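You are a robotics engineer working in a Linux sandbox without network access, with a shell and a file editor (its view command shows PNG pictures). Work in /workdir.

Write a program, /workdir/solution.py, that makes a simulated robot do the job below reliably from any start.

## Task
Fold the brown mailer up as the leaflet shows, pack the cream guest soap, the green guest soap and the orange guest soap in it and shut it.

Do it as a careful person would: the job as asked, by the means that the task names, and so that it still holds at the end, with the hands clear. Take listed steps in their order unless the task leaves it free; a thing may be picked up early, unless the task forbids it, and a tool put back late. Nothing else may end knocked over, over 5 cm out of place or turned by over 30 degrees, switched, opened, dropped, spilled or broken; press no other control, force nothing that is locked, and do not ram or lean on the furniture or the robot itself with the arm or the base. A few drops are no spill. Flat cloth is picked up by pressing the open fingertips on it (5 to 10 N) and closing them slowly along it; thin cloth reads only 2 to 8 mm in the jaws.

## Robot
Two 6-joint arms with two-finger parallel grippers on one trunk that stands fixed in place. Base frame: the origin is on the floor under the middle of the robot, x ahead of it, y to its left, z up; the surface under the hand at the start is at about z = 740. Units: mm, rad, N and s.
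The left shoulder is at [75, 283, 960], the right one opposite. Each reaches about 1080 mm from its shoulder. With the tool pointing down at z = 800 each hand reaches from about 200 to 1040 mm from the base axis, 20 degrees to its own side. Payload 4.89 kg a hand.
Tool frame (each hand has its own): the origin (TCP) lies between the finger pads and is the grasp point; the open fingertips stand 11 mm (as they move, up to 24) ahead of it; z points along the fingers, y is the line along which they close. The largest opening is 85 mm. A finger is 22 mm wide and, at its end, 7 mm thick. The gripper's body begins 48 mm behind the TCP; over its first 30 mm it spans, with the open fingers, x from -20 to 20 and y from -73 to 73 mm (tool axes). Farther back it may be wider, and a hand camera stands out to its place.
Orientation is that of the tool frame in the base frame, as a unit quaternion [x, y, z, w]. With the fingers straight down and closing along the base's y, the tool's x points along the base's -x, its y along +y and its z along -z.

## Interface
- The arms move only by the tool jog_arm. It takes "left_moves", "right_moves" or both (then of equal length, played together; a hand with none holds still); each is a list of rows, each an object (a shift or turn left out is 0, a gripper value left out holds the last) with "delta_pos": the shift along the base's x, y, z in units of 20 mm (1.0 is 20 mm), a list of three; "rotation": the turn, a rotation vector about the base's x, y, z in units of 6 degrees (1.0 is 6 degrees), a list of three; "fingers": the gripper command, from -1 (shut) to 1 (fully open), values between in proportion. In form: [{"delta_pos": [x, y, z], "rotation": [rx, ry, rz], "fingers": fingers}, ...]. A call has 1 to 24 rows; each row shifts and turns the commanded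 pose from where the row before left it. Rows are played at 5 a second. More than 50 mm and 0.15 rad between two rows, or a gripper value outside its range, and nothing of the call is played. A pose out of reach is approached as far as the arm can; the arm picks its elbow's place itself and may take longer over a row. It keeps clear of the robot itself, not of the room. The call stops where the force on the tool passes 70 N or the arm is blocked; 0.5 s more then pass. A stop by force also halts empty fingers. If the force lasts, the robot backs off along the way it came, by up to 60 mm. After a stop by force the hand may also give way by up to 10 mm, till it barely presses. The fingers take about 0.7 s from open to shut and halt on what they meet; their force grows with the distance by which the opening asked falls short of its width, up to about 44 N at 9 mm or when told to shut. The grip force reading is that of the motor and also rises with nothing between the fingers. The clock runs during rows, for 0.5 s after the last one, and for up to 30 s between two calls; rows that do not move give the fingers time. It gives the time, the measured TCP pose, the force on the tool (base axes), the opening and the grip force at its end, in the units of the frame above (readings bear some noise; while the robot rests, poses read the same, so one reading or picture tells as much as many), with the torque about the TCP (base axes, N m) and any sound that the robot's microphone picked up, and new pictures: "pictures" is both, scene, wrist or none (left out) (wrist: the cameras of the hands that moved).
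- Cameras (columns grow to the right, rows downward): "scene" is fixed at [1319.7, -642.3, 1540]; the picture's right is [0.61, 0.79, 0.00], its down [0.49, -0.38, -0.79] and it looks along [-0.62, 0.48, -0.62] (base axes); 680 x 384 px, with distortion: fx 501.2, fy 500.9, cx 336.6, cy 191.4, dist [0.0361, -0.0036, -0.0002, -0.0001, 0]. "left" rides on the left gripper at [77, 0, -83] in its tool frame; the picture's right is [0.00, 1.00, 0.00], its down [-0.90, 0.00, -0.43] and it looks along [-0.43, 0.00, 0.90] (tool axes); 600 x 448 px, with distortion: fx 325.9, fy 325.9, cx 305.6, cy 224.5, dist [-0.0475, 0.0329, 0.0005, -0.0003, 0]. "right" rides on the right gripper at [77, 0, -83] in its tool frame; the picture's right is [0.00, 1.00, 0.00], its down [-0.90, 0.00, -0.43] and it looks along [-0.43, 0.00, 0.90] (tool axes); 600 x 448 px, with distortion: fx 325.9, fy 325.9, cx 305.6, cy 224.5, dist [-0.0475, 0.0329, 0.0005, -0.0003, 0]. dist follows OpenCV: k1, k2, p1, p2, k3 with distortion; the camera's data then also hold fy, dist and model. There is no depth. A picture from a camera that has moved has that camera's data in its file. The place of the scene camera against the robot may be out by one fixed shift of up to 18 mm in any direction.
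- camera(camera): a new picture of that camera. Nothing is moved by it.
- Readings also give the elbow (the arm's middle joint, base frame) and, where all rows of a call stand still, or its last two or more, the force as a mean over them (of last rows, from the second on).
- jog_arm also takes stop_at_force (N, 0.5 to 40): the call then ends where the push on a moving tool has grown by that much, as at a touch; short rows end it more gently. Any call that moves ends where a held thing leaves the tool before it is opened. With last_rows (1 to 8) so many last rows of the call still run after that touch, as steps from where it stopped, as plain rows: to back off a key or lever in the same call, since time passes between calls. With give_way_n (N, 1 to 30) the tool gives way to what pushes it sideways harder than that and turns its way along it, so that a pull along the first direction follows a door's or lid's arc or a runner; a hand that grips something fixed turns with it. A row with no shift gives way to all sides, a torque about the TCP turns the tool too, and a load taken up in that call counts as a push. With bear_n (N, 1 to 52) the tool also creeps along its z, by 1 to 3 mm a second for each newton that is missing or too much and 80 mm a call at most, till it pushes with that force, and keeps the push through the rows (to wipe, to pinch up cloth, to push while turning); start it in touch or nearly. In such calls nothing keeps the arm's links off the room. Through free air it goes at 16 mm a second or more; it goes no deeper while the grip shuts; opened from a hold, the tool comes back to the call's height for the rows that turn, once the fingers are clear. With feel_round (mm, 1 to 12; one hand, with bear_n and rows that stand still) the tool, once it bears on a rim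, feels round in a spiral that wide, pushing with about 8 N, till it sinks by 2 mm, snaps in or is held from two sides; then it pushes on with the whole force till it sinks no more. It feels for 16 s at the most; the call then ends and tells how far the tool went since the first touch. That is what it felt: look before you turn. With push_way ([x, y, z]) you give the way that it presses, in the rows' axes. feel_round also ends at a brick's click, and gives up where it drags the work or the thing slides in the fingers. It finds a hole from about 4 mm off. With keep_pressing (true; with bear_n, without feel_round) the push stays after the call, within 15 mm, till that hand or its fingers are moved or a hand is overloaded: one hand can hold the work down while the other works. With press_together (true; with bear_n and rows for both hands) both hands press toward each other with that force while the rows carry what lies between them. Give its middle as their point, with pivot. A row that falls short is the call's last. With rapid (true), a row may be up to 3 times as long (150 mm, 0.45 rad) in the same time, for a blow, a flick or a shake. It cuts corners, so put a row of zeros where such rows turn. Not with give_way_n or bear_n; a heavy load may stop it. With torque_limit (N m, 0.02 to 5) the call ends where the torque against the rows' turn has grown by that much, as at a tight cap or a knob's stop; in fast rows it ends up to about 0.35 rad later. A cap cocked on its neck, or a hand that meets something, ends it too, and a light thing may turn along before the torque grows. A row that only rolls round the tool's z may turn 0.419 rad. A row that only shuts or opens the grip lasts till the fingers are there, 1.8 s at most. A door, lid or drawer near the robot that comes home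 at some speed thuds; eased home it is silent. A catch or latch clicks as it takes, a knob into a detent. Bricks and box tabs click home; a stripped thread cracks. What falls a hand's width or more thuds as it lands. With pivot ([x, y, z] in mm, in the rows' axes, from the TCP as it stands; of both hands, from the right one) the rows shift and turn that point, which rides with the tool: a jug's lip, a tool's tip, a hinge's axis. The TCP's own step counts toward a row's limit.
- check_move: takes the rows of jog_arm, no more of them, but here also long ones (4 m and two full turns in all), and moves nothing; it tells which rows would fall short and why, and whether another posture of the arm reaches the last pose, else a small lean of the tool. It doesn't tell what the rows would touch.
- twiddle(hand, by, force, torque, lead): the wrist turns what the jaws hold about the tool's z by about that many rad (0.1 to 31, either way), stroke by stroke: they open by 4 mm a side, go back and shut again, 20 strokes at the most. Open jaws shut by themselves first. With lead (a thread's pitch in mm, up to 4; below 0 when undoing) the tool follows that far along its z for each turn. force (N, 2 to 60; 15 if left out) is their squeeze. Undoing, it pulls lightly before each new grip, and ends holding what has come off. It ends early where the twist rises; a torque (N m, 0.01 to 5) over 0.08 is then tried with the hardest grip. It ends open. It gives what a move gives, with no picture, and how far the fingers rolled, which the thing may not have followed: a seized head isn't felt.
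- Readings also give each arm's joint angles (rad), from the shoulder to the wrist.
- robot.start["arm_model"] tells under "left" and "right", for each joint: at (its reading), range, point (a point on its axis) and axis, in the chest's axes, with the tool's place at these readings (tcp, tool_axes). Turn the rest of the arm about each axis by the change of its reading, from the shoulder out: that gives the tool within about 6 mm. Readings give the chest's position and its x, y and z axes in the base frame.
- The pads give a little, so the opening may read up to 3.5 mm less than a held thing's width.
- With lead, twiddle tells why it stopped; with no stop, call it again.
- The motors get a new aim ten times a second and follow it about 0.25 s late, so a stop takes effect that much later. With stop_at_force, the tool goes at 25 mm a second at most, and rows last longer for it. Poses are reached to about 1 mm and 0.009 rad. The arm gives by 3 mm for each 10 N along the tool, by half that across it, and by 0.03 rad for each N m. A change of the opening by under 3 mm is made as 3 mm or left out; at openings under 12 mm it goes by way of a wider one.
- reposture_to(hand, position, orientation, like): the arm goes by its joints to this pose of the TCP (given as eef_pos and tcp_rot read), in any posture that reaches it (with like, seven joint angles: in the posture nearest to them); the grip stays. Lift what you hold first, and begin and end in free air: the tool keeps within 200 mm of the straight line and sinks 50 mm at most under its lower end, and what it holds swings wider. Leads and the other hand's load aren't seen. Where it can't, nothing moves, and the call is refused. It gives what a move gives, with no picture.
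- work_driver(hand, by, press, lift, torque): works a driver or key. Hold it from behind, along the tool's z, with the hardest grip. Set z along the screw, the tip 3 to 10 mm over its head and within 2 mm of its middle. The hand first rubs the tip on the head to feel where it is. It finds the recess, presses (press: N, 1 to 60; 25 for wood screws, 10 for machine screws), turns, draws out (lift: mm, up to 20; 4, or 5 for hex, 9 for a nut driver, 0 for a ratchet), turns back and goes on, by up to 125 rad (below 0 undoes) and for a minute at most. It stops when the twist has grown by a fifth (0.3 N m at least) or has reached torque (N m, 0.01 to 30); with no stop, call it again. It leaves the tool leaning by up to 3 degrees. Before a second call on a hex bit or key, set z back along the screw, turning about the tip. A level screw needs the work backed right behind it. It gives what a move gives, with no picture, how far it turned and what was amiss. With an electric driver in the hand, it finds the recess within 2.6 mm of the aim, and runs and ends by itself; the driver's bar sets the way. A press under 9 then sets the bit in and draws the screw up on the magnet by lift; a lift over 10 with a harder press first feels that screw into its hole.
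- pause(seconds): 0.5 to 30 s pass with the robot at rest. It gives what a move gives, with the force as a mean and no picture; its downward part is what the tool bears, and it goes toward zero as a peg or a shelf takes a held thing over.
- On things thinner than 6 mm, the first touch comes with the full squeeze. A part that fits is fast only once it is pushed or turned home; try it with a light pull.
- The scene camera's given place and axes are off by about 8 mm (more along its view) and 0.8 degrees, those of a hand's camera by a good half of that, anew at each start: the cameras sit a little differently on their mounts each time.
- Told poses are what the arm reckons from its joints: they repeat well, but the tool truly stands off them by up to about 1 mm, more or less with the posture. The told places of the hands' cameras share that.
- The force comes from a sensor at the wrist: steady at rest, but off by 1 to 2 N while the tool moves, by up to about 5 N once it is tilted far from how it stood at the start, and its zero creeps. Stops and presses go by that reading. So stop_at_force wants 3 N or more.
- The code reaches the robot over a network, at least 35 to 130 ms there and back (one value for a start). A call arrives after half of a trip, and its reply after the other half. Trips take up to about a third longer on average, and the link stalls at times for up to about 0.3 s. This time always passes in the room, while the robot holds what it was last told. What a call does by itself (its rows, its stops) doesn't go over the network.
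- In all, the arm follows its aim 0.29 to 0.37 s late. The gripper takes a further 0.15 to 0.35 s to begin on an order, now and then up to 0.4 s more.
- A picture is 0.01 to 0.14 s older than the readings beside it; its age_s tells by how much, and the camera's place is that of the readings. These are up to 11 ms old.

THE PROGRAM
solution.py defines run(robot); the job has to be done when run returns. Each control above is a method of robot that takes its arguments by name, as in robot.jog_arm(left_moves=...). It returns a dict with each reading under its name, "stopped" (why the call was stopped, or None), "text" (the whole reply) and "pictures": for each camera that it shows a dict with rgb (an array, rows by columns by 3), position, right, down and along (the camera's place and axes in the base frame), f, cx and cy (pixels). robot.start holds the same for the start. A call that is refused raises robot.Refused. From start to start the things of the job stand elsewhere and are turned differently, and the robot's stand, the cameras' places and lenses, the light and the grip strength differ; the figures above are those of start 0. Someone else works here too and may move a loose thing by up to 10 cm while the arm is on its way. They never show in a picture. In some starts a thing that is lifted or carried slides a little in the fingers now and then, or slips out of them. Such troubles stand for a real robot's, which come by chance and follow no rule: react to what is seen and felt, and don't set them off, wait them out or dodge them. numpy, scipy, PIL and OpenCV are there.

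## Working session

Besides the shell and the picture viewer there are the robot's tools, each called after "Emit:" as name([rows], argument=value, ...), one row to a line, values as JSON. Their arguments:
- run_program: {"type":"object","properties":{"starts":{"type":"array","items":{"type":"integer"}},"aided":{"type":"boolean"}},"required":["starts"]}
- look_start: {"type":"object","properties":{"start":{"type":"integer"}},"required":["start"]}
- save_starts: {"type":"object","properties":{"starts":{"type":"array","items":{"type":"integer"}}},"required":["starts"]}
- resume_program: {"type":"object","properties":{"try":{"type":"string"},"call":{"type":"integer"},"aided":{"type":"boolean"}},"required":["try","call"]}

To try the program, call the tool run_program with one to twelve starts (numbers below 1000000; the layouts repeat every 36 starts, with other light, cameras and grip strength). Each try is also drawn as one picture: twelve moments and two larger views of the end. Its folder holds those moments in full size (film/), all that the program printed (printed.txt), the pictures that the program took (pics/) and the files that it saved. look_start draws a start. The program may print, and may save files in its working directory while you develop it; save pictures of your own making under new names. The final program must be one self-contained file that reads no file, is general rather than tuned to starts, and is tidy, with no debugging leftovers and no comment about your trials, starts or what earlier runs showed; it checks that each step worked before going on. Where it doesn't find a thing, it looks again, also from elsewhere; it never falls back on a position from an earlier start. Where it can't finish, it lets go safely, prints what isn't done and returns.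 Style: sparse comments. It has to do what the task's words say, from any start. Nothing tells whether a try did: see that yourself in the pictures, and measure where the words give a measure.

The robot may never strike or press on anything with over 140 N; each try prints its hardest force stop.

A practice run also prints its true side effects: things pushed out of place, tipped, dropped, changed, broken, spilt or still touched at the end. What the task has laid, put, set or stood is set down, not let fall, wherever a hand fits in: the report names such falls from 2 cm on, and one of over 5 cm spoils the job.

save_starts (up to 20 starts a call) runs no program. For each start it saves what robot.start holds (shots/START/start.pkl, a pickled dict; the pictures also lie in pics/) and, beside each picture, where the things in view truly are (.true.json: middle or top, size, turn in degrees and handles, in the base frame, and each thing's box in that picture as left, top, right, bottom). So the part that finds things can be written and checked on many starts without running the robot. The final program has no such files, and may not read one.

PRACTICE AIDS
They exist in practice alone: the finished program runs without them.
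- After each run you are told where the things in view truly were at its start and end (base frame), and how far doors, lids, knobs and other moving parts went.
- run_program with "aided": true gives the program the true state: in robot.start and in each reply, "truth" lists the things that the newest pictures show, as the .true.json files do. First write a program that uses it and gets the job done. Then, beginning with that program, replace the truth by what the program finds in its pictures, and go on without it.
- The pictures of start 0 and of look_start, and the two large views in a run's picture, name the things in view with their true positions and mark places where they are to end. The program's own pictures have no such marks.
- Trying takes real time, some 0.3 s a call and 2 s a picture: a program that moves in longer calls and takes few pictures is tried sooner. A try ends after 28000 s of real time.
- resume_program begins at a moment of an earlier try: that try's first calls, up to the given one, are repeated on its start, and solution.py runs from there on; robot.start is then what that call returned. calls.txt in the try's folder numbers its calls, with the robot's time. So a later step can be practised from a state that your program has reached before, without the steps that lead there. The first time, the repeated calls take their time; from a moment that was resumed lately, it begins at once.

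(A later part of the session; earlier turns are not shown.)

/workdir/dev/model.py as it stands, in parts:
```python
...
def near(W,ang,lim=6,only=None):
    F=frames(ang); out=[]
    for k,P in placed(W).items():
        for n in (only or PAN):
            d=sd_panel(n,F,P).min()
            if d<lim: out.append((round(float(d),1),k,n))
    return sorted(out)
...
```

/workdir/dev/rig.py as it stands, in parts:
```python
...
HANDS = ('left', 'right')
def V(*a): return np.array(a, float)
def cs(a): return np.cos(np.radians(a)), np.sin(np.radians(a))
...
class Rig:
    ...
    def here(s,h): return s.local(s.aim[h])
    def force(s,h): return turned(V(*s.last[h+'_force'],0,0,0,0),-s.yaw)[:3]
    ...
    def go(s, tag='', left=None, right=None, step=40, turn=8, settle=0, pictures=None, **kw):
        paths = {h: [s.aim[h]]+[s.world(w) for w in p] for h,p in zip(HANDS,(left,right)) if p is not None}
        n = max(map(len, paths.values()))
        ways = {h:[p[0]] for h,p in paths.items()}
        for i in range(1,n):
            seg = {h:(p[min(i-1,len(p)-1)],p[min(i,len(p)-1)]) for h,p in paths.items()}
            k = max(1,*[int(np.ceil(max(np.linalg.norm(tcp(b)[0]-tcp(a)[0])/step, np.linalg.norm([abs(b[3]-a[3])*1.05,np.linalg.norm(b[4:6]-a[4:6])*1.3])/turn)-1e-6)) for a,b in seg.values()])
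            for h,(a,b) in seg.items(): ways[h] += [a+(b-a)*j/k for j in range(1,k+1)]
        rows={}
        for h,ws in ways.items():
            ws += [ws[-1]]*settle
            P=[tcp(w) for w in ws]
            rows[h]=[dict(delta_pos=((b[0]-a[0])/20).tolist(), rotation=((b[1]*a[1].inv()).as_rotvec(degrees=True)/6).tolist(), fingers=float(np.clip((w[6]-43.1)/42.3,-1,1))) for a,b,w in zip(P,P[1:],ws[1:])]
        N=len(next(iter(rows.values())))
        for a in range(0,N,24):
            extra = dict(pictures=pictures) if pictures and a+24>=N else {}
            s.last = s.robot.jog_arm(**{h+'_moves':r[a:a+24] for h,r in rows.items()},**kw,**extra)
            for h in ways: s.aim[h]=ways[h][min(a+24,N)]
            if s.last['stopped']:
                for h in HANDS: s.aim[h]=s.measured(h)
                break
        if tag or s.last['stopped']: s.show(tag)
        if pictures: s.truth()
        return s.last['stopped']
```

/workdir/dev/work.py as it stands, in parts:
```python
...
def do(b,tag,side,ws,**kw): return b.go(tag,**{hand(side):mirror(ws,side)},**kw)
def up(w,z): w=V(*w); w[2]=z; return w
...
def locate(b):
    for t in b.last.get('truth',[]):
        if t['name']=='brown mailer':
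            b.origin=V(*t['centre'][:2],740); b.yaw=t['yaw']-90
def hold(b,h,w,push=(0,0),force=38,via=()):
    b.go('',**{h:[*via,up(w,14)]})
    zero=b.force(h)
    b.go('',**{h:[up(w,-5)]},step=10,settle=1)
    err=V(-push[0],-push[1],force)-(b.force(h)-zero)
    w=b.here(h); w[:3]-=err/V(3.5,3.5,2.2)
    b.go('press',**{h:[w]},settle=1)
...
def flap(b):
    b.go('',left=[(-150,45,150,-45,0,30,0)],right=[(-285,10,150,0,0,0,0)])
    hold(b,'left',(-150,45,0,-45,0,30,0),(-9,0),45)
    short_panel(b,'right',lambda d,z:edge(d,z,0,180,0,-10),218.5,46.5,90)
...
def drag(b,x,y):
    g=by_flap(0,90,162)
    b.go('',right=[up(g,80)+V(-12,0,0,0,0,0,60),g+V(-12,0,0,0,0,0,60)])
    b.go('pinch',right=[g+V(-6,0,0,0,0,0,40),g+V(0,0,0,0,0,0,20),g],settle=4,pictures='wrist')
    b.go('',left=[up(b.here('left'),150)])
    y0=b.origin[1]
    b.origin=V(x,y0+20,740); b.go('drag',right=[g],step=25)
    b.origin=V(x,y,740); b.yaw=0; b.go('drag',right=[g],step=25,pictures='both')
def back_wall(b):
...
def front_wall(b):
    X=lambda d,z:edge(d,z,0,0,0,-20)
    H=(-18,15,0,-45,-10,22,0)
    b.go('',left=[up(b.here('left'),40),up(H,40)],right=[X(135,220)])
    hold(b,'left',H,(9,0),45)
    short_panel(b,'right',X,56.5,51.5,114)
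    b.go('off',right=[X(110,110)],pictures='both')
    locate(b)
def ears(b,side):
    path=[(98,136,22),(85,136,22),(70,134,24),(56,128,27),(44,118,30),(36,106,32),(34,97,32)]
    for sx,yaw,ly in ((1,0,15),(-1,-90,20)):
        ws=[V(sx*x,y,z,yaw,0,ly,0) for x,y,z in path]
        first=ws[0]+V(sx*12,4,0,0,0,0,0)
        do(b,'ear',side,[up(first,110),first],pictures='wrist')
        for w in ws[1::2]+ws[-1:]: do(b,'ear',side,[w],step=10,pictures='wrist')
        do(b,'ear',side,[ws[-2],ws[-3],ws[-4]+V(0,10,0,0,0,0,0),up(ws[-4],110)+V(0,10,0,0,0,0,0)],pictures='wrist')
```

Emit:
run_program(starts=[33], aided=true)

```text
start 33: the program ran to its end; ended at 79 s after 36 calls; force stops 0; side effects: parcel is still touched; picture: runs/019_start33/film.png
truly, at the start (base frame, mm): brown mailer middle [892.0, -267.0, 741.0], turned 89.0 degrees; cream guest soap middle [958.0, 118.0, 755.0], turned 77.0 degrees; brown mailer inside top [888.0, -267.0, 743.0], turned 89.0 degrees; green guest soap middle [886.0, 137.0, 755.0], turned 72.0 degrees; orange guest soap middle [815.0, 156.0, 755.0], turned 76.0 degrees; brown mailer tuck flap middle [650.0, -264.0, 741.0], turned to -0.0 degrees (shut 90.0, open 0.0); brown mailer lid middle [728.0, -265.0, 741.0], turned to -0.0 degrees (shut 90.0, open 0.0); brown mailer left lid wing middle [725.0, -372.0, 741.0], turned to 0.0 degrees (shut 90.0, open 0.0); guest soap tray middle [886.0, 137.0, 746.0], turned 75.0 degrees; brown mailer right lid wing middle [728.0, -159.0, 741.0], turned to 0.0 degrees (shut 90.0, open 0.0); brown mailer back wall middle [809.0, -266.0, 741.0], turned to -0.0 degrees (shut 90.0, open 0.0); brown mailer left back ear middle [809.0, -386.0, 741.0], turned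 to 0.0 degrees (shut 90.0, open 0.0); brown mailer right back ear middle [812.0, -147.0, 741.0], turned to 0.0 degrees (shut 90.0, open 0.0)
truly, at the end (base frame, mm): brown mailer middle [571.0, -63.0, 741.0], turned 90.0 degrees; cream guest soap middle [958.0, 118.0, 755.0], turned 77.0 degrees; brown mailer inside top [567.0, -63.0, 743.0], turned 90.0 degrees; green guest soap middle [886.0, 137.0, 755.0], turned 72.0 degrees; orange guest soap middle [815.0, 156.0, 755.0], turned 76.0 degrees; brown mailer back wall middle [497.0, -63.0, 761.0], turned to 48.6 degrees (shut 90.0, open 0.0); brown mailer front wall middle [642.0, -63.0, 763.0], turned to 56.6 degrees (shut 90.0, open 0.0); brown mailer right outer wall middle [570.0, 62.0, 742.0], turned to 0.2 degrees (shut 90.0, open 0.0); brown mailer right back ear middle [497.0, 56.0, 760.0], turned to 0.3 degrees (shut 90.0, open 0.0); brown mailer lid middle [443.0, -64.0, 823.0], turned to 0.7 degrees (shut 90.0, open 0.0); brown mailer right front ear middle [640.0, 57.0, 763.0], turned to 0.2 degrees (shut 90.0, open 0.0); brown mailer right wall top middle [570.0, 92.0, 742.0], turned to 0.0 degrees (shut 90.0, open 0.0); brown mailer right lid wing middle [442.0, 43.0, 824.0], turned to 0.8 degrees (shut 90.0, open 0.0); brown mailer left outer wall middle [571.0, -188.0, 742.0], turned to 0.0 degrees (shut 90.0, open 0.0); brown mailer left back ear middle [498.0, -183.0, 760.0], turned to 0.3 degrees (shut 90.0, open 0.0); brown mailer left front ear middle [641.0, -182.0, 763.0], turned to 0.3 degrees (shut 90.0, open 0.0)
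truly, parts that move: brown mailer tuck flap turns from 90 (shut) to 0 (open) degrees: -0 at the start, -0 to 90.5 on the way, 32.1 at the end; brown mailer lid turns from 90 (shut) to 0 (open) degrees: -0 at the start, -0.8 to 8.2 on the way, 0.7 at the end; brown mailer left lid wing turns from 90 (shut) to 0 (open) degrees: 0 at the start, 0 to 0.3 on the way, 0.3 at the end; brown mailer right lid wing turns from 90 (shut) to 0 (open) degrees: 0 at the start, 0 to 0.8 on the way, 0.8 at the end; brown mailer back wall turns from 90 (shut) to 0 (open) degrees: -0 at the start, -0.1 to 108.5 on the way, 48.6 at the end; brown mailer left back ear turns from 90 (shut) to 0 (open) degrees: 0 at the start, 0 to 0.3 on the way, 0.3 at the end; brown mailer right back ear turns from 90 (shut) to 0 (open) degrees: 0 at the start, 0 to 0.3 on the way, 0.3 at the end; brown mailer right outer wall turns from 90 (shut) to 0 (open) degrees: -0 at the start, -0 to 0.2 on the way, 0.2 at the end
press t=8 L(-150.4,44.9,5.8) F(-1,2,38) w0.0 R(-285.6,10.1,150.5) F(0,-0,0) w0.0  
in t=11 L(-150.4,44.9,5.8) F(-1,0,37) w0.0 R(-276.5,9.7,0.1) F(-18,-1,6) w0.0  
lift t=14 L(-149.5,44.9,5.8) F(2,0,37) w0.0 R(-270.0,9.0,21.8) F(-18,-2,3) w0.0  
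in t=16 L(-149.5,44.9,5.8) F(1,1,37) w0.0 R(-274.5,9.9,-0.0) F(-8,0,3) w0.0  
l2 t=19 L(-149.6,44.9,5.6) F(1,0,38) w0.0 R(-232.1,9.5,38.8) F(-4,-0,1) w0.0  
      flap=87 L.wing=1 @894,-266,742,0
pinch t=28 L(-149.7,44.8,5.6) F(1,-0,37) w0.0 R(-217.2,-20.7,21.6) F(-0,-1,5) w3.1  
      flap=89 L.wing=1 @894,-266,742,0
drag t=34 L(168.0,31.2,150.1) F(-2,0,1) w0.0 R(-218.6,-21.5,20.0) F(1,0,1) w2.8  
drag t=36 L(168.5,-158.8,149.9) F(-2,0,1) w0.0 R(-219.6,-21.4,19.8) F(0,-1,1) w2.8  
      flap=90 lid=-1 L.wing=1 @570,-66,742,-1
press t=42 L(-0.3,65.3,3.0) F(-10,5,42) w0.0 R(-219.2,-21.1,20.1) F(2,0,1) w2.8  
arc t=45 L(-0.4,65.3,3.0) F(-8,3,42) w0.0 R(-207.0,-20.8,97.9) F(4,4,-6) w2.8  
      flap=33 lid=8 back=23 L.wing=1 @570,-63,741,0
arc t=46 L(-0.3,65.1,3.0) F(-9,2,42) w0.0 R(-99.8,-21.5,177.4) F(-1,-1,-2) w2.8  
      flap=20 lid=7 back=69 L.wing=1 @570,-63,741,0
arc t=48 L(-0.1,65.0,3.0) F(-8,2,42) w0.0 R(2.1,-21.7,174.4) F(-0,-1,3) w2.8  
      flap=14 L.wing=1 back=102 lid=6 @571,-63,741,0
arc t=49 L(0.0,65.0,3.0) F(-9,2,42) w0.0 R(20.5,-21.7,166.8) F(1,-1,5) w2.8  
      flap=14 L.wing=1 back=108 lid=6 @571,-63,741,0
arc t=52 L(0.1,65.0,3.0) F(-7,3,40) w0.0 R(-145.0,-22.2,157.7) F(-1,-2,2) w2.8  
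      flap=31 lid=2 back=55 L.wing=1 @571,-63,741,0
open t=54 L(0.1,65.1,3.1) F(-7,2,41) w0.0 R(-144.1,-21.1,157.4) F(-0,-0,0) w40.0  
off t=55 L(0.1,65.0,3.1) F(-7,2,41) w0.0 R(-143.2,-21.9,220.3) F(-0,-0,-0) w40.0  
      flap=32 back=50 L.wing=1 lid=1 @571,-63,741,0
press t=63 L(-18.0,14.4,5.8) F(-12,4,47) w0.0 R(144.9,-20.7,220.2) F(0,0,-0) w0.0  
in t=67 L(-17.9,14.3,5.8) F(-13,4,47) w0.0 R(119.9,-21.2,1.1) F(20,0,-0) w0.0  
lift t=69 L(-18.1,14.3,5.8) F(-13,4,48) w0.0 R(111.2,-21.5,29.6) F(17,0,4) w0.0  
in t=72 L(-17.9,14.2,5.7) F(-13,4,47) w0.0 R(118.9,-20.7,0.7) F(14,2,2) w0.0  
l2 t=76 L(-17.8,14.2,5.7) F(-12,4,47) w0.0 R(52.4,-20.8,41.5) F(4,0,1) w0.0  
      front=112 back=49 lid=1 L.wing=1 @571,-63,741,0
off t=79 L(-17.7,14.2,5.7) F(-11,4,47) w0.0 R(120.0,-20.5,110.2) F(0,0,-0) w0.0  
      back=49 front=57 lid=1 L.wing=1 @571,-63,741,0
```

```bash
cd /workdir && mkdir -p dev/states && cat >> dev/rig.py <<'EOF'
import pickle, time, glob
_run=f'/workdir/dev/states/{time.time():.0f}.pkl'; _log=[]
def save(b):
    _log.append((b.last['time'],V(*b.last['left_eef_pos'],*b.last['right_eef_pos']),{h:b.aim[h].copy() for h in HANDS},b.origin.copy(),b.yaw))
    pickle.dump(_log,open(_run,'wb'))
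def restore(robot):
    b=Rig(robot); p=V(*b.last['left_eef_pos'],*b.last['right_eef_pos'])
    if b.last['time']<0.1: return b
    S=[s for f in sorted(glob.glob('/workdir/dev/states/*.pkl'))[::-1] for s in pickle.load(open(f,'rb'))]
    s=min(S,key=lambda s:round(abs(s[0]-b.last['time'])*2+np.abs(s[1]-p).sum(),0))
    b.aim,b.origin,b.yaw=s[2:]; print('restored',s[0],b.last['time'],np.abs(s[1]-p).max().round(1)); return b
EOF
sed -i "s/^        if tag or s.last\['stopped'\]: s.show(tag)/        save(s)\n        if tag or s.last['stopped']: s.show(tag)/" dev/rig.py
python3 - <<'EOF'
s=open('/workdir/dev/work.py').read()
s=s[:s.index('def ears')]+'''def ears(b,side):
    path=[(98,136,22),(85,136,22),(70,134,24),(56,128,27),(44,118,30),(36,106,32),(34,97,32),(34,88,32)]
    for sx,yaw,ly in ((1,0,15),(-1,-90,20)):
        ws=[V(sx*x,y,z,yaw,0,ly,0) for x,y,z in path]
        first=V(sx*104,136+2*(1-sx),13,yaw,0,ly,0)
        out=V(sx*104,175,13,yaw,0,ly,0)
        do(b,'',side,[up(out,100),out,first])
        for i in (0,2,4,6): do(b,'ear',side,ws[i:i+2],step=10,pictures='wrist')
        do(b,'ear',side,[ws[-2],ws[-3],ws[-4],ws[-5]+V(0,15,0,0,0,0,0),up(ws[-5],100)+V(0,30,0,0,0,0,0)],pictures='wrist')
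'''
open('/workdir/dev/work.py','w').write(s)
EOF
cd dev && python3 - <<'EOF'
from model import *
ang=dict(front=57,back=49,lid=1,flap=32)
for sx,yaw,ly in ((1,0,15),(-1,-90,20),(1,0,30),(-1,0,30),(-1,-90,35)):
    for x,y,z in [(104,175,13),(104,150,13),(104,138,13),(104,138,8),(98,136,22),(85,136,22),(70,134,24)]:
        print(sx,yaw,ly,(x,y,z),near((sx*x,y,z,yaw,0,ly,0),ang,3)[:3])
EOF
```

```text
1 0 15 (104, 175, 13) []
1 0 15 (104, 150, 13) []
1 0 15 (104, 138, 13) []
1 0 15 (104, 138, 8) []
1 0 15 (98, 136, 22) []
1 0 15 (85, 136, 22) [(-1.4, 'pad+', 'feL'), (-1.4, 'pad-', 'feL'), (-1.2, 'back-', 'feL')]
1 0 15 (70, 134, 24) [(-1.5, 'pad+', 'feL'), (-1.4, 'pad-', 'feL'), (-1.0, 'back-', 'feL')]
-1 -90 20 (104, 175, 13) []
-1 -90 20 (104, 150, 13) []
-1 -90 20 (104, 138, 13) []
-1 -90 20 (104, 138, 8) []
-1 -90 20 (98, 136, 22) [(1.7, 'back+', 'beL')]
-1 -90 20 (85, 136, 22) [(-1.5, 'pad+', 'beL'), (-1.1, 'pad-', 'beL'), (-0.4, 'back+', 'beL')]
-1 -90 20 (70, 134, 24) [(-1.4, 'pad-', 'beL'), (0.6, 'back-', 'beL'), (0.6, 'pad+', 'beL')]
1 0 30 (104, 175, 13) []
1 0 30 (104, 150, 13) []
1 0 30 (104, 138, 13) []
1 0 30 (104, 138, 8) []
1 0 30 (98, 136, 22) []
1 0 30 (85, 136, 22) [(-1.5, 'pad-', 'feL'), (-1.4, 'pad+', 'feL'), (-1.2, 'back-', 'feL')]
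1 0 30 (70, 134, 24) [(-1.5, 'pad+', 'feL'), (-1.5, 'pad-', 'feL'), (-0.7, 'back+', 'feL')]
-1 0 30 (104, 175, 13) []
-1 0 30 (104, 150, 13) []
-1 0 30 (104, 138, 13) []
-1 0 30 (104, 138, 8) []
-1 0 30 (98, 136, 22) [(1.5, 'back-', 'beL'), (1.5, 'pad-', 'beL')]
-1 0 30 (85, 136, 22) [(-1.4, 'pad+', 'beL'), (-1.4, 'pad-', 'beL'), (-0.9, 'back-', 'beL')]
-1 0 30 (70, 134, 24) [(-1.5, 'pad+', 'beL'), (-1.5, 'pad-', 'beL'), (0.1, 'back+', 'beL')]
-1 -90 35 (104, 175, 13) []
-1 -90 35 (104, 150, 13) []
-1 -90 35 (104, 138, 13) []
-1 -90 35 (104, 138, 8) []
-1 -90 35 (98, 136, 22) []
-1 -90 35 (85, 136, 22) [(-1.4, 'pad+', 'beL'), (-0.9, 'pad-', 'beL'), (-0.5, 'back+', 'beL')]
-1 -90 35 (70, 134, 24) [(-1.5, 'pad-', 'beL'), (-1.1, 'pad+', 'beL'), (-0.8, 'back-', 'beL')]
```

```bash
cd /workdir && python3 - <<'EOF'
s=open('/workdir/dev/work.py').read()
s=s.replace("""        first=V(sx*104,136+2*(1-sx),13,yaw,0,ly,0)
        out=V(sx*104,175,13,yaw,0,ly,0)
        do(b,'',side,[up(out,100),out,first])
""","""        first=V(sx*106,140,18,yaw,0,ly,0)
        do(b,'',side,[V(sx*106,170,100,yaw,0,ly,0),first])
""")
open('/workdir/dev/work.py','w').write(s)
EOF
cat > solution.py <<'EOF'
import sys; sys.path.insert(0,'/workdir/dev')
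from work import *
def run(robot):
    b=restore(robot); locate(b)
    flap(b); drag(b,570,-60); back_wall(b); front_wall(b); print('-----'); ears(b,-1)
EOF
```

```text
(no output)
```

Emit:
run_program(starts=[33], aided=true)

```text
start 33: the program ran to its end; ended at 103 s after 48 calls; force stops 0; side effects: parcel is still touched; picture: runs/020_start33/film.png
truly, at the start (base frame, mm): brown mailer middle [892.0, -267.0, 741.0], turned 89.0 degrees; cream guest soap middle [958.0, 118.0, 755.0], turned 77.0 degrees; brown mailer inside top [888.0, -267.0, 743.0], turned 89.0 degrees; green guest soap middle [886.0, 137.0, 755.0], turned 72.0 degrees; orange guest soap middle [815.0, 156.0, 755.0], turned 76.0 degrees; brown mailer tuck flap middle [650.0, -264.0, 741.0], turned to -0.0 degrees (shut 90.0, open 0.0); brown mailer lid middle [728.0, -265.0, 741.0], turned to -0.0 degrees (shut 90.0, open 0.0); brown mailer left lid wing middle [725.0, -372.0, 741.0], turned to 0.0 degrees (shut 90.0, open 0.0); guest soap tray middle [886.0, 137.0, 746.0], turned 75.0 degrees; brown mailer right lid wing middle [728.0, -159.0, 741.0], turned to 0.0 degrees (shut 90.0, open 0.0); brown mailer back wall middle [809.0, -266.0, 741.0], turned to -0.0 degrees (shut 90.0, open 0.0); brown mailer left back ear middle [809.0, -386.0, 741.0], turned to 0.0 degrees (shut 90.0, open 0.0); brown mailer right back ear middle [812.0, -147.0, 741.0], turned to 0.0 degrees (shut 90.0, open 0.0)
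truly, at the end (base frame, mm): brown mailer middle [571.0, -64.0, 741.0], turned 90.0 degrees; cream guest soap middle [958.0, 118.0, 755.0], turned 77.0 degrees; brown mailer inside top [567.0, -64.0, 743.0], turned 90.0 degrees; green guest soap middle [886.0, 137.0, 755.0], turned 72.0 degrees; orange guest soap middle [815.0, 156.0, 755.0], turned 76.0 degrees; brown mailer back wall middle [496.0, -64.0, 761.0], turned to 47.5 degrees (shut 90.0, open 0.0); brown mailer front wall middle [642.0, -64.0, 763.0], turned to 54.3 degrees (shut 90.0, open 0.0); brown mailer left lid wing middle [440.0, -170.0, 822.0], turned to 0.3 degrees (shut 90.0, open 0.0); brown mailer left back ear middle [512.0, -172.0, 774.0], turned to 58.0 degrees (shut 90.0, open 0.0); brown mailer right outer wall middle [571.0, 61.0, 742.0], turned to 0.2 degrees (shut 90.0, open 0.0); brown mailer right back ear middle [497.0, 56.0, 760.0], turned to 0.3 degrees (shut 90.0, open 0.0); brown mailer lid middle [441.0, -63.0, 821.0], turned to -0.1 degrees (shut 90.0, open 0.0); brown mailer right front ear middle [642.0, 56.0, 762.0], turned to 0.1 degrees (shut 90.0, open 0.0); brown mailer left wall top middle [570.0, -218.0, 742.0], turned to 0.0 degrees (shut 90.0, open 0.0); brown mailer left inner wall middle [570.0, -248.0, 742.0], turned to 0.0 degrees (shut 90.0, open 0.0); brown mailer right wall top middle [571.0, 91.0, 742.0], turned to 0.0 degrees (shut 90.0, open 0.0)
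truly, parts that move: brown mailer tuck flap turns from 90 (shut) to 0 (open) degrees: -0 at the start, -0 to 90.5 on the way, 31.5 at the end; brown mailer lid turns from 90 (shut) to 0 (open) degrees: -0 at the start, -0.9 to 8.7 on the way, -0.1 at the end; brown mailer left lid wing turns from 90 (shut) to 0 (open) degrees: 0 at the start, 0 to 0.3 on the way, 0.3 at the end; brown mailer right lid wing turns from 90 (shut) to 0 (open) degrees: 0 at the start, 0 to 0.8 on the way, 0.8 at the end; brown mailer back wall turns from 90 (shut) to 0 (open) degrees: -0 at the start, -0 to 108.8 on the way, 47.5 at the end; brown mailer left back ear turns from 90 (shut) to 0 (open) degrees: 0 at the start, 0 to 116.8 on the way, 58 at the end; brown mailer right back ear turns from 90 (shut) to 0 (open) degrees: 0 at the start, 0 to 0.3 on the way, 0.3 at the end; brown mailer right outer wall turns from 90 (shut) to 0 (open) degrees: -0 at the start, -0 to 0.2 on the way, 0.2 at the end
ing=1 back=103 lid=6 @570,-64,741,0
arc t=49 L(0.4,64.9,3.0) F(-8,2,41) w0.0 R(20.4,-22.2,166.7) F(0,-2,3) w2.8  
      flap=14 L.wing=1 back=109 lid=6 @570,-64,741,0
arc t=52 L(0.4,64.9,3.0) F(-6,2,40) w0.0 R(-144.9,-22.5,158.4) F(-1,-2,2) w2.8  
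      flap=31 lid=2 back=56 L.wing=1 @570,-64,741,0
open t=53 L(0.4,64.9,3.0) F(-7,2,41) w0.0 R(-144.4,-21.0,157.3) F(0,-0,0) w40.0  
off t=55 L(0.5,64.9,3.0) F(-7,2,41) w0.0 R(-143.8,-21.2,219.5) F(0,0,-0) w40.0  
      flap=32 back=50 L.wing=1 lid=1 @570,-64,741,0
press t=64 L(-17.9,15.0,6.0) F(-11,4,45) w0.0 R(144.7,-20.8,220.8) F(0,0,-0) w0.0  
in t=69 L(-17.9,14.9,6.0) F(-12,4,46) w0.0 R(120.0,-21.0,0.4) F(18,2,-0) w0.0  
lift t=71 L(-18.0,14.8,6.0) F(-12,3,45) w0.0 R(111.6,-21.3,29.0) F(18,1,4) w0.0  
in t=74 L(-17.9,14.8,6.0) F(-12,3,46) w0.0 R(119.0,-20.8,0.5) F(13,0,2) w0.0  
l2 t=77 L(-17.9,14.7,6.0) F(-11,3,45) w0.0 R(52.8,-21.5,40.7) F(4,-1,2) w0.0  
      front=112 back=49 lid=1 L.wing=1 @570,-63,741,0
off t=80 L(-17.7,14.7,6.0) F(-10,3,45) w0.0 R(120.4,-21.3,109.9) F(0,0,-1) w0.0  
      back=49 front=56 lid=1 L.wing=1 @570,-63,741,0
-----
ear t=84 L(-17.3,13.1,5.7) F(-11,3,44) w0.0 R(84.6,-137.5,21.6) F(1,-0,0) w0.0  
      R.frontE=10 back=49 front=57 lid=1 @570,-63,741,0
ear t=85 L(-17.3,13.1,5.7) F(-12,2,45) w0.0 R(55.2,-128.9,26.7) F(1,-1,-1) w0.0  
      R.frontE=44 back=49 front=71 lid=1 @570,-63,741,0
ear t=88 L(-17.1,13.2,5.7) F(-11,3,44) w0.0 R(35.6,-106.3,31.5) F(0,-1,0) w0.0  
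      R.frontE=90 back=49 front=65 lid=1 @570,-64,741,0
ear t=89 L(-17.1,13.2,5.7) F(-11,2,44) w0.0 R(33.5,-88.6,31.4) F(-0,-2,0) w0.0  
      R.frontE=117 back=49 front=60 lid=1 @570,-64,741,0
ear t=91 L(-17.0,13.2,5.7) F(-10,3,44) w0.0 R(55.1,-158.4,98.9) F(-0,-0,-0) w0.0  
      back=49 front=54 R.frontE=58 lid=1 @570,-64,741,0
ear t=97 L(-16.7,13.2,5.7) F(-9,0,44) w0.0 R(-86.2,-137.7,21.2) F(-2,-0,-0) w0.0  
      R.backE=13 back=54 front=54 @570,-64,741,0
ear t=98 L(-16.5,13.4,5.6) F(-9,1,44) w0.0 R(-56.9,-129.6,26.6) F(-1,-1,-0) w0.0  
      R.backE=48 back=56 front=54 R.frontE=58 @571,-64,741,0
ear t=100 L(-16.5,13.4,5.6) F(-9,1,44) w0.0 R(-36.7,-107.9,31.5) F(-1,-1,1) w0.0  
      R.backE=89 back=56 R.frontE=58 front=54 @571,-64,741,0
ear t=101 L(-16.4,13.4,5.6) F(-9,1,44) w0.0 R(-34.4,-89.7,31.9) F(-0,-1,1) w0.0  
      R.backE=117 back=53 R.frontE=58 front=54 @571,-64,741,0
ear t=103 L(-16.4,13.4,5.6) F(-8,1,44) w0.0 R(-56.4,-159.8,99.0) F(-0,-0,-0) w0.0  
      back=48 front=54 R.backE=58 @571,-64,741,0
```

```bash
cd /workdir && tail -14 runs/020_start33/calls.txt; cat > solution.py <<'EOF'
import sys; sys.path.insert(0,'/workdir/dev')
from work import *
def run(robot):
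    b=restore(robot); locate(b)
    for p in [(32,76,32),(34,66,30),(40,58,30),(48,55,28),(54,55,24)]:
        do(b,'ear',-1,[V(*p,0,0,15,0)],step=6,pictures='wrist')
    do(b,'ear',-1,[V(40,55,40,0,0,15,0),V(30,70,90,0,0,15,0),V(55,150,100,0,0,15,0)],pictures='wrist')
EOF
```

```text
35 79.3 s jog_arm
36 80.3 s jog_arm
37 82.4 s jog_arm
38 83.8 s jog_arm
39 85.3 s jog_arm
40 87.7 s jog_arm
41 88.9 s jog_arm
42 90.8 s jog_arm
43 95.5 s jog_arm
44 96.8 s jog_arm
45 98.4 s jog_arm
46 99.9 s jog_arm
47 101.0 s jog_arm
48 103.0 s jog_arm
```

Emit:
resume_program(try="020_start33", call=41, aided=true)

```text
start 33: the program ran to its end; ended at 98 s after 6 calls; force stops 0; side effects: parcel is still touched; picture: runs/021_start33/film.png
truly, at the start (base frame, mm): brown mailer middle [892.0, -267.0, 741.0], turned 89.0 degrees; cream guest soap middle [958.0, 118.0, 755.0], turned 77.0 degrees; brown mailer inside top [888.0, -267.0, 743.0], turned 89.0 degrees; green guest soap middle [886.0, 137.0, 755.0], turned 72.0 degrees; orange guest soap middle [815.0, 156.0, 755.0], turned 76.0 degrees; brown mailer tuck flap middle [650.0, -264.0, 741.0], turned to -0.0 degrees (shut 90.0, open 0.0); brown mailer lid middle [728.0, -265.0, 741.0], turned to -0.0 degrees (shut 90.0, open 0.0); brown mailer left lid wing middle [725.0, -372.0, 741.0], turned to 0.0 degrees (shut 90.0, open 0.0); guest soap tray middle [886.0, 137.0, 746.0], turned 75.0 degrees; brown mailer right lid wing middle [728.0, -159.0, 741.0], turned to 0.0 degrees (shut 90.0, open 0.0); brown mailer back wall middle [809.0, -266.0, 741.0], turned to -0.0 degrees (shut 90.0, open 0.0); brown mailer left back ear middle [809.0, -386.0, 741.0], turned to 0.0 degrees (shut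 90.0, open 0.0); brown mailer right back ear middle [812.0, -147.0, 741.0], turned to 0.0 degrees (shut 90.0, open 0.0)
truly, at the end (base frame, mm): brown mailer middle [570.0, -64.0, 741.0], turned 90.0 degrees; cream guest soap middle [958.0, 118.0, 755.0], turned 77.0 degrees; brown mailer inside top [566.0, -64.0, 743.0], turned 90.0 degrees; green guest soap middle [886.0, 137.0, 755.0], turned 72.0 degrees; orange guest soap middle [815.0, 156.0, 755.0], turned 76.0 degrees; brown mailer back wall middle [496.0, -64.0, 761.0], turned to 48.7 degrees (shut 90.0, open 0.0); brown mailer front wall middle [644.0, -64.0, 761.0], turned to 49.0 degrees (shut 90.0, open 0.0); brown mailer left front ear middle [625.0, -158.0, 777.0], turned to 91.3 degrees (shut 90.0, open 0.0); brown mailer right outer wall middle [571.0, 61.0, 742.0], turned to 0.2 degrees (shut 90.0, open 0.0); brown mailer right back ear middle [498.0, 56.0, 760.0], turned to 0.3 degrees (shut 90.0, open 0.0); brown mailer lid middle [443.0, -63.0, 823.0], turned to 0.7 degrees (shut 90.0, open 0.0); brown mailer left wall top middle [570.0, -218.0, 742.0], turned to 0.0 degrees (shut 90.0, open 0.0); brown mailer right front ear middle [644.0, 56.0, 761.0], turned to 0.1 degrees (shut 90.0, open 0.0); brown mailer left inner wall middle [570.0, -248.0, 742.0], turned to 0.0 degrees (shut 90.0, open 0.0); brown mailer right wall top middle [571.0, 91.0, 742.0], turned to 0.0 degrees (shut 90.0, open 0.0); brown mailer left outer wall middle [570.0, -189.0, 742.0], turned to 0.1 degrees (shut 90.0, open 0.0)
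truly, parts that move: brown mailer tuck flap turns from 90 (shut) to 0 (open) degrees: -0 at the start, -0 to 90.5 on the way, 31.5 at the end; brown mailer lid turns from 90 (shut) to 0 (open) degrees: -0 at the start, -0.9 to 8.7 on the way, 0.7 at the end; brown mailer left lid wing turns from 90 (shut) to 0 (open) degrees: 0 at the start, 0 to 0.3 on the way, 0.3 at the end; brown mailer right lid wing turns from 90 (shut) to 0 (open) degrees: 0 at the start, 0 to 0.8 on the way, 0.8 at the end; brown mailer back wall turns from 90 (shut) to 0 (open) degrees: -0 at the start, -0 to 108.8 on the way, 48.7 at the end; brown mailer left back ear turns from 90 (shut) to 0 (open) degrees: 0 at the start, 0 to 0.3 on the way, 0.3 at the end; brown mailer right back ear turns from 90 (shut) to 0 (open) degrees: 0 at the start, 0 to 0.3 on the way, 0.3 at the end; brown mailer right outer wall turns from 90 (shut) to 0 (open) degrees: -0 at the start, -0 to 0.2 on the way, 0.2 at the end
restored 88.9 88.9 0.3
ear t=90 L(-17.1,14.5,5.6) F(-11,2,45) w0.0 R(31.3,-76.5,31.4) F(-0,-1,0) w0.0  
      R.frontE=129 back=49 front=56 lid=1 @570,-64,741,0
ear t=91 L(-17.0,14.5,5.6) F(-11,2,45) w0.0 R(33.2,-66.0,29.7) F(-0,-1,0) w0.0  
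      R.frontE=142 back=49 front=55 lid=1 @570,-64,741,0
ear t=93 L(-16.9,14.5,5.6) F(-10,2,44) w0.0 R(38.9,-58.8,29.6) F(-1,-0,0) w0.0  
      R.frontE=151 back=49 front=51 lid=1 @570,-64,741,0
ear t=94 L(-16.9,14.4,5.6) F(-10,2,45) w0.0 R(47.2,-55.9,27.6) F(-1,-0,0) w0.0  
      R.frontE=160 back=49 front=49 lid=1 @570,-64,741,0
ear t=96 L(-16.8,14.4,5.6) F(-10,2,45) w0.0 R(53.7,-56.2,24.0) F(-1,-0,0) w0.0  
      R.frontE=169 back=49 front=49 lid=1 @570,-64,741,0
ear t=98 L(-16.7,14.4,5.6) F(-10,2,44) w0.0 R(54.1,-150.7,99.8) F(-0,0,-0) w0.0  
      back=49 front=49 R.frontE=91 lid=1 @570,-64,741,0
```

```bash
cd /workdir && sed -n 30,35p runs/020_start33/calls.txt; cat > solution.py <<'EOF'
import sys; sys.path.insert(0,'/workdir/dev')
from work import *
def run(robot):
    b=restore(robot); locate(b)
    H=(-10,150,0,-45,0,25,0)
    b.go('',left=[up(b.here('left'),30),up(H,30)])
    hold(b,'left',H,(0,0),40)
    for a in (115,120,130,140,150,160,170):
        c,s=cs(a); r=42
        b.go('f',right=[(56.5+r*c+1.5*s+11,-20,1.5+r*s-1.5*c,0,0,0,0)],step=8,pictures='wrist')
        if np.linalg.norm(b.force('right'))>25: break
    b.go('',right=[(56.5+42*cs(t)[0]+15,-20,4+42*cs(t)[1],0,0,0,0) for t in range(a,60,-20)]+[(100,-20,50,0,0,0,0),(100,-20,100,0,0,0,0)],pictures='wrist')
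EOF
```

```text
30 66.8 s jog_arm
31 68.8 s jog_arm
32 70.9 s jog_arm
33 73.6 s jog_arm
34 77.4 s jog_arm
35 79.3 s jog_arm
```

Emit:
resume_program(try="020_start33", call=34, aided=true)

```text
start 33: the program ran to its end; ended at 92 s after 12 calls; force stops 0; side effects: parcel right roll is still touched; parcel right inner is still touched; picture: runs/022_start33/film.png
truly, at the start (base frame, mm): brown mailer middle [892.0, -267.0, 741.0], turned 89.0 degrees; cream guest soap middle [958.0, 118.0, 755.0], turned 77.0 degrees; brown mailer inside top [888.0, -267.0, 743.0], turned 89.0 degrees; green guest soap middle [886.0, 137.0, 755.0], turned 72.0 degrees; orange guest soap middle [815.0, 156.0, 755.0], turned 76.0 degrees; brown mailer tuck flap middle [650.0, -264.0, 741.0], turned to -0.0 degrees (shut 90.0, open 0.0); brown mailer lid middle [728.0, -265.0, 741.0], turned to -0.0 degrees (shut 90.0, open 0.0); brown mailer left lid wing middle [725.0, -372.0, 741.0], turned to 0.0 degrees (shut 90.0, open 0.0); guest soap tray middle [886.0, 137.0, 746.0], turned 75.0 degrees; brown mailer right lid wing middle [728.0, -159.0, 741.0], turned to 0.0 degrees (shut 90.0, open 0.0); brown mailer back wall middle [809.0, -266.0, 741.0], turned to -0.0 degrees (shut 90.0, open 0.0); brown mailer left back ear middle [809.0, -386.0, 741.0], turned to 0.0 degrees (shut 90.0, open 0.0); brown mailer right back ear middle [812.0, -147.0, 741.0], turned to 0.0 degrees (shut 90.0, open 0.0)
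truly, at the end (base frame, mm): brown mailer middle [526.0, -62.0, 742.0], turned 88.0 degrees; cream guest soap middle [958.0, 118.0, 755.0], turned 77.0 degrees; brown mailer inside top [522.0, -62.0, 743.0], turned 88.0 degrees; green guest soap middle [886.0, 137.0, 755.0], turned 72.0 degrees; orange guest soap middle [815.0, 156.0, 755.0], turned 76.0 degrees; brown mailer right wall top middle [533.0, 93.0, 741.0], turned to -1.2 degrees (shut 90.0, open 0.0); brown mailer right inner wall middle [534.0, 122.0, 742.0], turned to 1.7 degrees (shut 90.0, open 0.0); brown mailer right outer wall middle [532.0, 63.0, 742.0], turned to -0.2 degrees (shut 90.0, open 0.0); brown mailer right front ear middle [602.0, 55.0, 763.0], turned to 0.1 degrees (shut 90.0, open 0.0); brown mailer front wall middle [597.0, -65.0, 764.0], turned to 56.9 degrees (shut 90.0, open 0.0); brown mailer left front ear middle [592.0, -185.0, 763.0], turned to 0.3 degrees (shut 90.0, open 0.0); brown mailer right lid wing middle [401.0, 49.0, 823.0], turned to 0.8 degrees (shut 90.0, open 0.0); brown mailer back wall middle [452.0, -59.0, 761.0], turned to 47.5 degrees (shut 90.0, open 0.0); brown mailer left outer wall middle [521.0, -187.0, 742.0], turned to 0.0 degrees (shut 90.0, open 0.0); brown mailer lid middle [397.0, -57.0, 822.0], turned to 0.7 degrees (shut 90.0, open 0.0); brown mailer left wall top middle [520.0, -217.0, 742.0], turned to 0.0 degrees (shut 90.0, open 0.0)
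truly, parts that move: brown mailer tuck flap turns from 90 (shut) to 0 (open) degrees: -0 at the start, -0 to 90.5 on the way, 31.5 at the end; brown mailer lid turns from 90 (shut) to 0 (open) degrees: -0 at the start, -0.9 to 8.7 on the way, 0.7 at the end; brown mailer left lid wing turns from 90 (shut) to 0 (open) degrees: 0 at the start, 0 to 0.3 on the way, 0.3 at the end; brown mailer right lid wing turns from 90 (shut) to 0 (open) degrees: 0 at the start, 0 to 0.8 on the way, 0.8 at the end; brown mailer back wall turns from 90 (shut) to 0 (open) degrees: -0 at the start, -0 to 108.8 on the way, 47.5 at the end; brown mailer left back ear turns from 90 (shut) to 0 (open) degrees: 0 at the start, 0 to 0.3 on the way, 0.3 at the end; brown mailer right back ear turns from 90 (shut) to 0 (open) degrees: 0 at the start, 0 to 0.3 on the way, 0.3 at the end; brown mailer right outer wall turns from 90 (shut) to 0 (open) degrees: -0 at the start, -0.2 to 0.2 on the way, -0.2 at the end
restored 77.4 77.4 0.3
press t=83 L(-10.3,149.3,5.1) F(-4,-0,40) w0.0 R(52.0,-22.1,40.2) F(1,0,0) w0.0  
f t=84 L(-10.3,149.3,5.1) F(-4,-0,40) w0.0 R(50.8,-21.9,39.6) F(1,-0,0) w0.0  
      L.wall top=-1 L.inner=1 front=60 L.wing=1 back=48 @526,-62,742,-2
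f t=85 L(-10.3,149.3,5.1) F(-4,-0,40) w0.0 R(48.2,-20.9,38.5) F(2,0,0) w0.0  
      L.wall top=-1 L.inner=1 front=63 back=48 L.wing=1 @526,-62,742,-2
f t=86 L(-10.3,149.3,5.1) F(-4,-0,40) w0.0 R(41.3,-20.9,34.6) F(2,-0,1) w0.0  
      L.wall top=-1 front=72 L.inner=1 back=48 L.wing=1 @526,-62,742,-2
f t=86 L(-10.3,149.3,5.1) F(-4,-1,40) w0.0 R(36.7,-21.2,29.8) F(2,0,1) w0.0  
      L.wall top=-1 front=77 L.inner=1 back=48 L.wing=1 @526,-62,742,-2
f t=88 L(-10.3,149.3,5.1) F(-4,-0,41) w0.0 R(32.1,-21.6,23.9) F(2,0,1) w0.0  
      front=82 L.wall top=-1 L.inner=1 back=48 L.wing=1 @526,-62,742,-2
f t=88 L(-10.3,149.3,5.1) F(-4,-0,41) w0.0 R(28.7,-21.5,16.8) F(2,0,0) w0.0  
      front=86 L.wall top=-1 L.inner=1 back=48 L.wing=1 @526,-62,742,-2
f t=89 L(-10.3,149.3,5.1) F(-4,-0,40) w0.0 R(27.6,-21.3,15.9) F(3,-3,12) w0.0  
      front=87 L.wall top=-1 L.inner=1 back=48 L.wing=1 @526,-62,742,-2
      L.wall top=-1 L.inner=2 front=57 L.wing=1 back=48 lid=1 @526,-62,742,-2
```

```bash
cd /workdir && cat > solution.py <<'EOF'
import sys; sys.path.insert(0,'/workdir/dev')
from work import *
def run(robot):
    b=restore(robot); locate(b)
    H=(-10,125,0,-45,0,25,0)
    b.go('',left=[up(b.here('left'),30),up(H,30)])
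    hold(b,'left',H,(0,0),40)
    b.go('',right=[(112,-20,30,0,0,0,0),(90,-20,38,0,0,0,0),(65,-20,43,0,0,0,0)],step=15)
    for a in (110,120,130,140,150,160,170):
        c,s=cs(a); r=42
        b.go('f',right=[(56.5+r*c+1.5*s+11,-20,1.5+r*s-1.5*c,0,0,0,0)],step=8,pictures='wrist')
        if np.linalg.norm(b.force('right'))>15: break
    b.go('',right=[(56.5+42*cs(t)[0]+15,-20,4+42*cs(t)[1],0,0,0,0) for t in range(a,60,-20)]+[(100,-20,50,0,0,0,0),(100,-20,100,0,0,0,0)],pictures='wrist')
EOF
```

```text
(no output)
```

Emit:
resume_program(try="020_start33", call=36, aided=true)

```text
start 33: the program ran to its end; ended at 97 s after 12 calls; force stops 0; side effects: parcel right side is still touched; picture: runs/023_start33/film.png
truly, at the start (base frame, mm): brown mailer middle [892.0, -267.0, 741.0], turned 89.0 degrees; cream guest soap middle [958.0, 118.0, 755.0], turned 77.0 degrees; brown mailer inside top [888.0, -267.0, 743.0], turned 89.0 degrees; green guest soap middle [886.0, 137.0, 755.0], turned 72.0 degrees; orange guest soap middle [815.0, 156.0, 755.0], turned 76.0 degrees; brown mailer tuck flap middle [650.0, -264.0, 741.0], turned to -0.0 degrees (shut 90.0, open 0.0); brown mailer lid middle [728.0, -265.0, 741.0], turned to -0.0 degrees (shut 90.0, open 0.0); brown mailer left lid wing middle [725.0, -372.0, 741.0], turned to 0.0 degrees (shut 90.0, open 0.0); guest soap tray middle [886.0, 137.0, 746.0], turned 75.0 degrees; brown mailer right lid wing middle [728.0, -159.0, 741.0], turned to 0.0 degrees (shut 90.0, open 0.0); brown mailer back wall middle [809.0, -266.0, 741.0], turned to -0.0 degrees (shut 90.0, open 0.0); brown mailer left back ear middle [809.0, -386.0, 741.0], turned to 0.0 degrees (shut 90.0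, open 0.0); brown mailer right back ear middle [812.0, -147.0, 741.0], turned to 0.0 degrees (shut 90.0, open 0.0)
truly, at the end (base frame, mm): brown mailer middle [569.0, -63.0, 742.0], turned 90.0 degrees; cream guest soap middle [958.0, 118.0, 755.0], turned 77.0 degrees; brown mailer inside top [565.0, -63.0, 743.0], turned 90.0 degrees; green guest soap middle [886.0, 137.0, 755.0], turned 72.0 degrees; orange guest soap middle [815.0, 156.0, 755.0], turned 76.0 degrees; brown mailer right outer wall middle [570.0, 62.0, 741.0], turned to 0.0 degrees (shut 90.0, open 0.0); brown mailer right wall top middle [570.0, 92.0, 741.0], turned to 1.5 degrees (shut 90.0, open 0.0); brown mailer right inner wall middle [570.0, 121.0, 742.0], turned to 0.0 degrees (shut 90.0, open 0.0); brown mailer right back ear middle [497.0, 57.0, 760.0], turned to 0.3 degrees (shut 90.0, open 0.0); brown mailer right front ear middle [633.0, 56.0, 766.0], turned to -3.1 degrees (shut 90.0, open 0.0); brown mailer front wall middle [631.0, -63.0, 768.0], turned to 78.4 degrees (shut 90.0, open 0.0); brown mailer right lid wing middle [442.0, 44.0, 824.0], turned to 0.8 degrees (shut 90.0, open 0.0); brown mailer left front ear middle [632.0, -183.0, 767.0], turned to -3.1 degrees (shut 90.0, open 0.0); brown mailer back wall middle [495.0, -63.0, 762.0], turned to 48.6 degrees (shut 90.0, open 0.0); brown mailer lid middle [442.0, -63.0, 823.0], turned to 0.7 degrees (shut 90.0, open 0.0); brown mailer left outer wall middle [569.0, -188.0, 742.0], turned to 0.0 degrees (shut 90.0, open 0.0)
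truly, parts that move: brown mailer tuck flap turns from 90 (shut) to 0 (open) degrees: -0 at the start, -0 to -0 on the way, -0 at the end; brown mailer lid turns from 90 (shut) to 0 (open) degrees: -0 at the start, -0 to 0.7 on the way, 0.7 at the end; brown mailer left lid wing turns from 90 (shut) to 0 (open) degrees: 0 at the start, 0 to 0 on the way, 0 at the end; brown mailer right lid wing turns from 90 (shut) to 0 (open) degrees: 0 at the start, 0 to 0.8 on the way, 0.8 at the end; brown mailer back wall turns from 90 (shut) to 0 (open) degrees: -0 at the start, -0 to 48.7 on the way, 48.6 at the end; brown mailer left back ear turns from 90 (shut) to 0 (open) degrees: 0 at the start, 0 to 0.3 on the way, 0.3 at the end; brown mailer right back ear turns from 90 (shut) to 0 (open) degrees: 0 at the start, 0 to 0.3 on the way, 0.3 at the end; brown mailer front wall turns from 90 (shut) to 0 (open) degrees: 111.9 at the start, 56.3 to 144 on the way, 78.4 at the end
restored 80.3 80.3 0.3
press t=86 L(-10.0,125.2,5.1) F(-6,2,42) w0.0 R(120.5,-22.1,109.6) F(0,0,-0) w0.0  
f t=89 L(-9.9,125.1,5.1) F(-6,2,42) w0.0 R(55.6,-20.9,41.4) F(5,-0,-1) w0.0  
      L.wall top=2 front=109 L.wing=1 back=49 @570,-63,742,0
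f t=90 L(-9.9,125.1,5.1) F(-6,2,42) w0.0 R(48.6,-21.3,38.3) F(5,0,0) w0.0  
      L.wall top=2 front=119 back=49 L.wing=1 @570,-63,742,0
f t=91 L(-9.9,125.1,5.1) F(-6,1,42) w0.0 R(42.8,-21.4,35.9) F(5,-1,1) w0.0  
      L.wall top=2 front=127 back=49 L.wing=1 @570,-63,741,0
f t=92 L(-9.9,125.1,5.1) F(-6,2,42) w0.0 R(38.3,-21.4,31.9) F(5,-1,4) w0.0  
      L.wall top=2 front=136 L.frontE=-1 R.frontE=-1 back=49 L.wing=1 @570,-63,741,0
f t=93 L(-9.9,125.1,5.1) F(-6,2,42) w0.0 R(35.7,-21.2,29.3) F(9,-1,10) w0.0  
      L.wall top=2 front=140 L.frontE=-6 R.frontE=-5 back=49 L.wing=1 @569,-63,741,0
f t=94 L(-9.9,125.1,5.1) F(-5,1,41) w0.0 R(33.7,-21.4,26.8) F(10,-3,18) w0.0  
      L.wall top=2 front=144 L.frontE=-13 R.frontE=-13 back=49 L.wing=1 @569,-63,741,0
      L.wall top=2 L.frontE=-3 front=78 L.wing=1 R.frontE=-3 back=49 lid=1 @569,-63,742,0
```

```bash
cd /workdir && cat runs/023_start33/calls.txt | tail -4; cat > solution.py <<'EOF'
import sys; sys.path.insert(0,'/workdir/dev')
from work import *
def run(robot):
    b=restore(robot); locate(b)
    H=(-10,125,0,-45,0,25,0)
    b.go('',left=[up(b.here('left'),30),up(H,30)])
    hold(b,'left',H,(0,0),40)
    b.go('',right=[(112,-20,30,0,0,0,0),(90,-20,38,0,0,0,0),(65,-20,43,0,0,0,0)],step=15)
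    def A(a):
        c,s=cs(a); r=44
        return V(56.5+r*c+1.5*s+11,-20,1.5+r*s-1.5*c,0,0,0,0)
    b.go('f',right=[A(a) for a in (110,120,130,140)],step=8,pictures='wrist')
    w=A(150)
    for i in range(7):
        b.go('f',right=[w],step=8,pictures='wrist'); w=w+V(-2,0,-4,0,0,0,0)
        if np.linalg.norm(b.force('right'))>45: break
    b.last=robot.pause(seconds=10)
    b.go('',right=[A(t)+V(4,0,3,0,0,0,0) for t in range(150,60,-20)]+[(100,-20,50,0,0,0,0),(100,-20,100,0,0,0,0)],pictures='wrist')
EOF
```

```text
45 92.2 s jog_arm
46 93.2 s jog_arm
47 94.3 s jog_arm
48 96.7 s jog_arm
```

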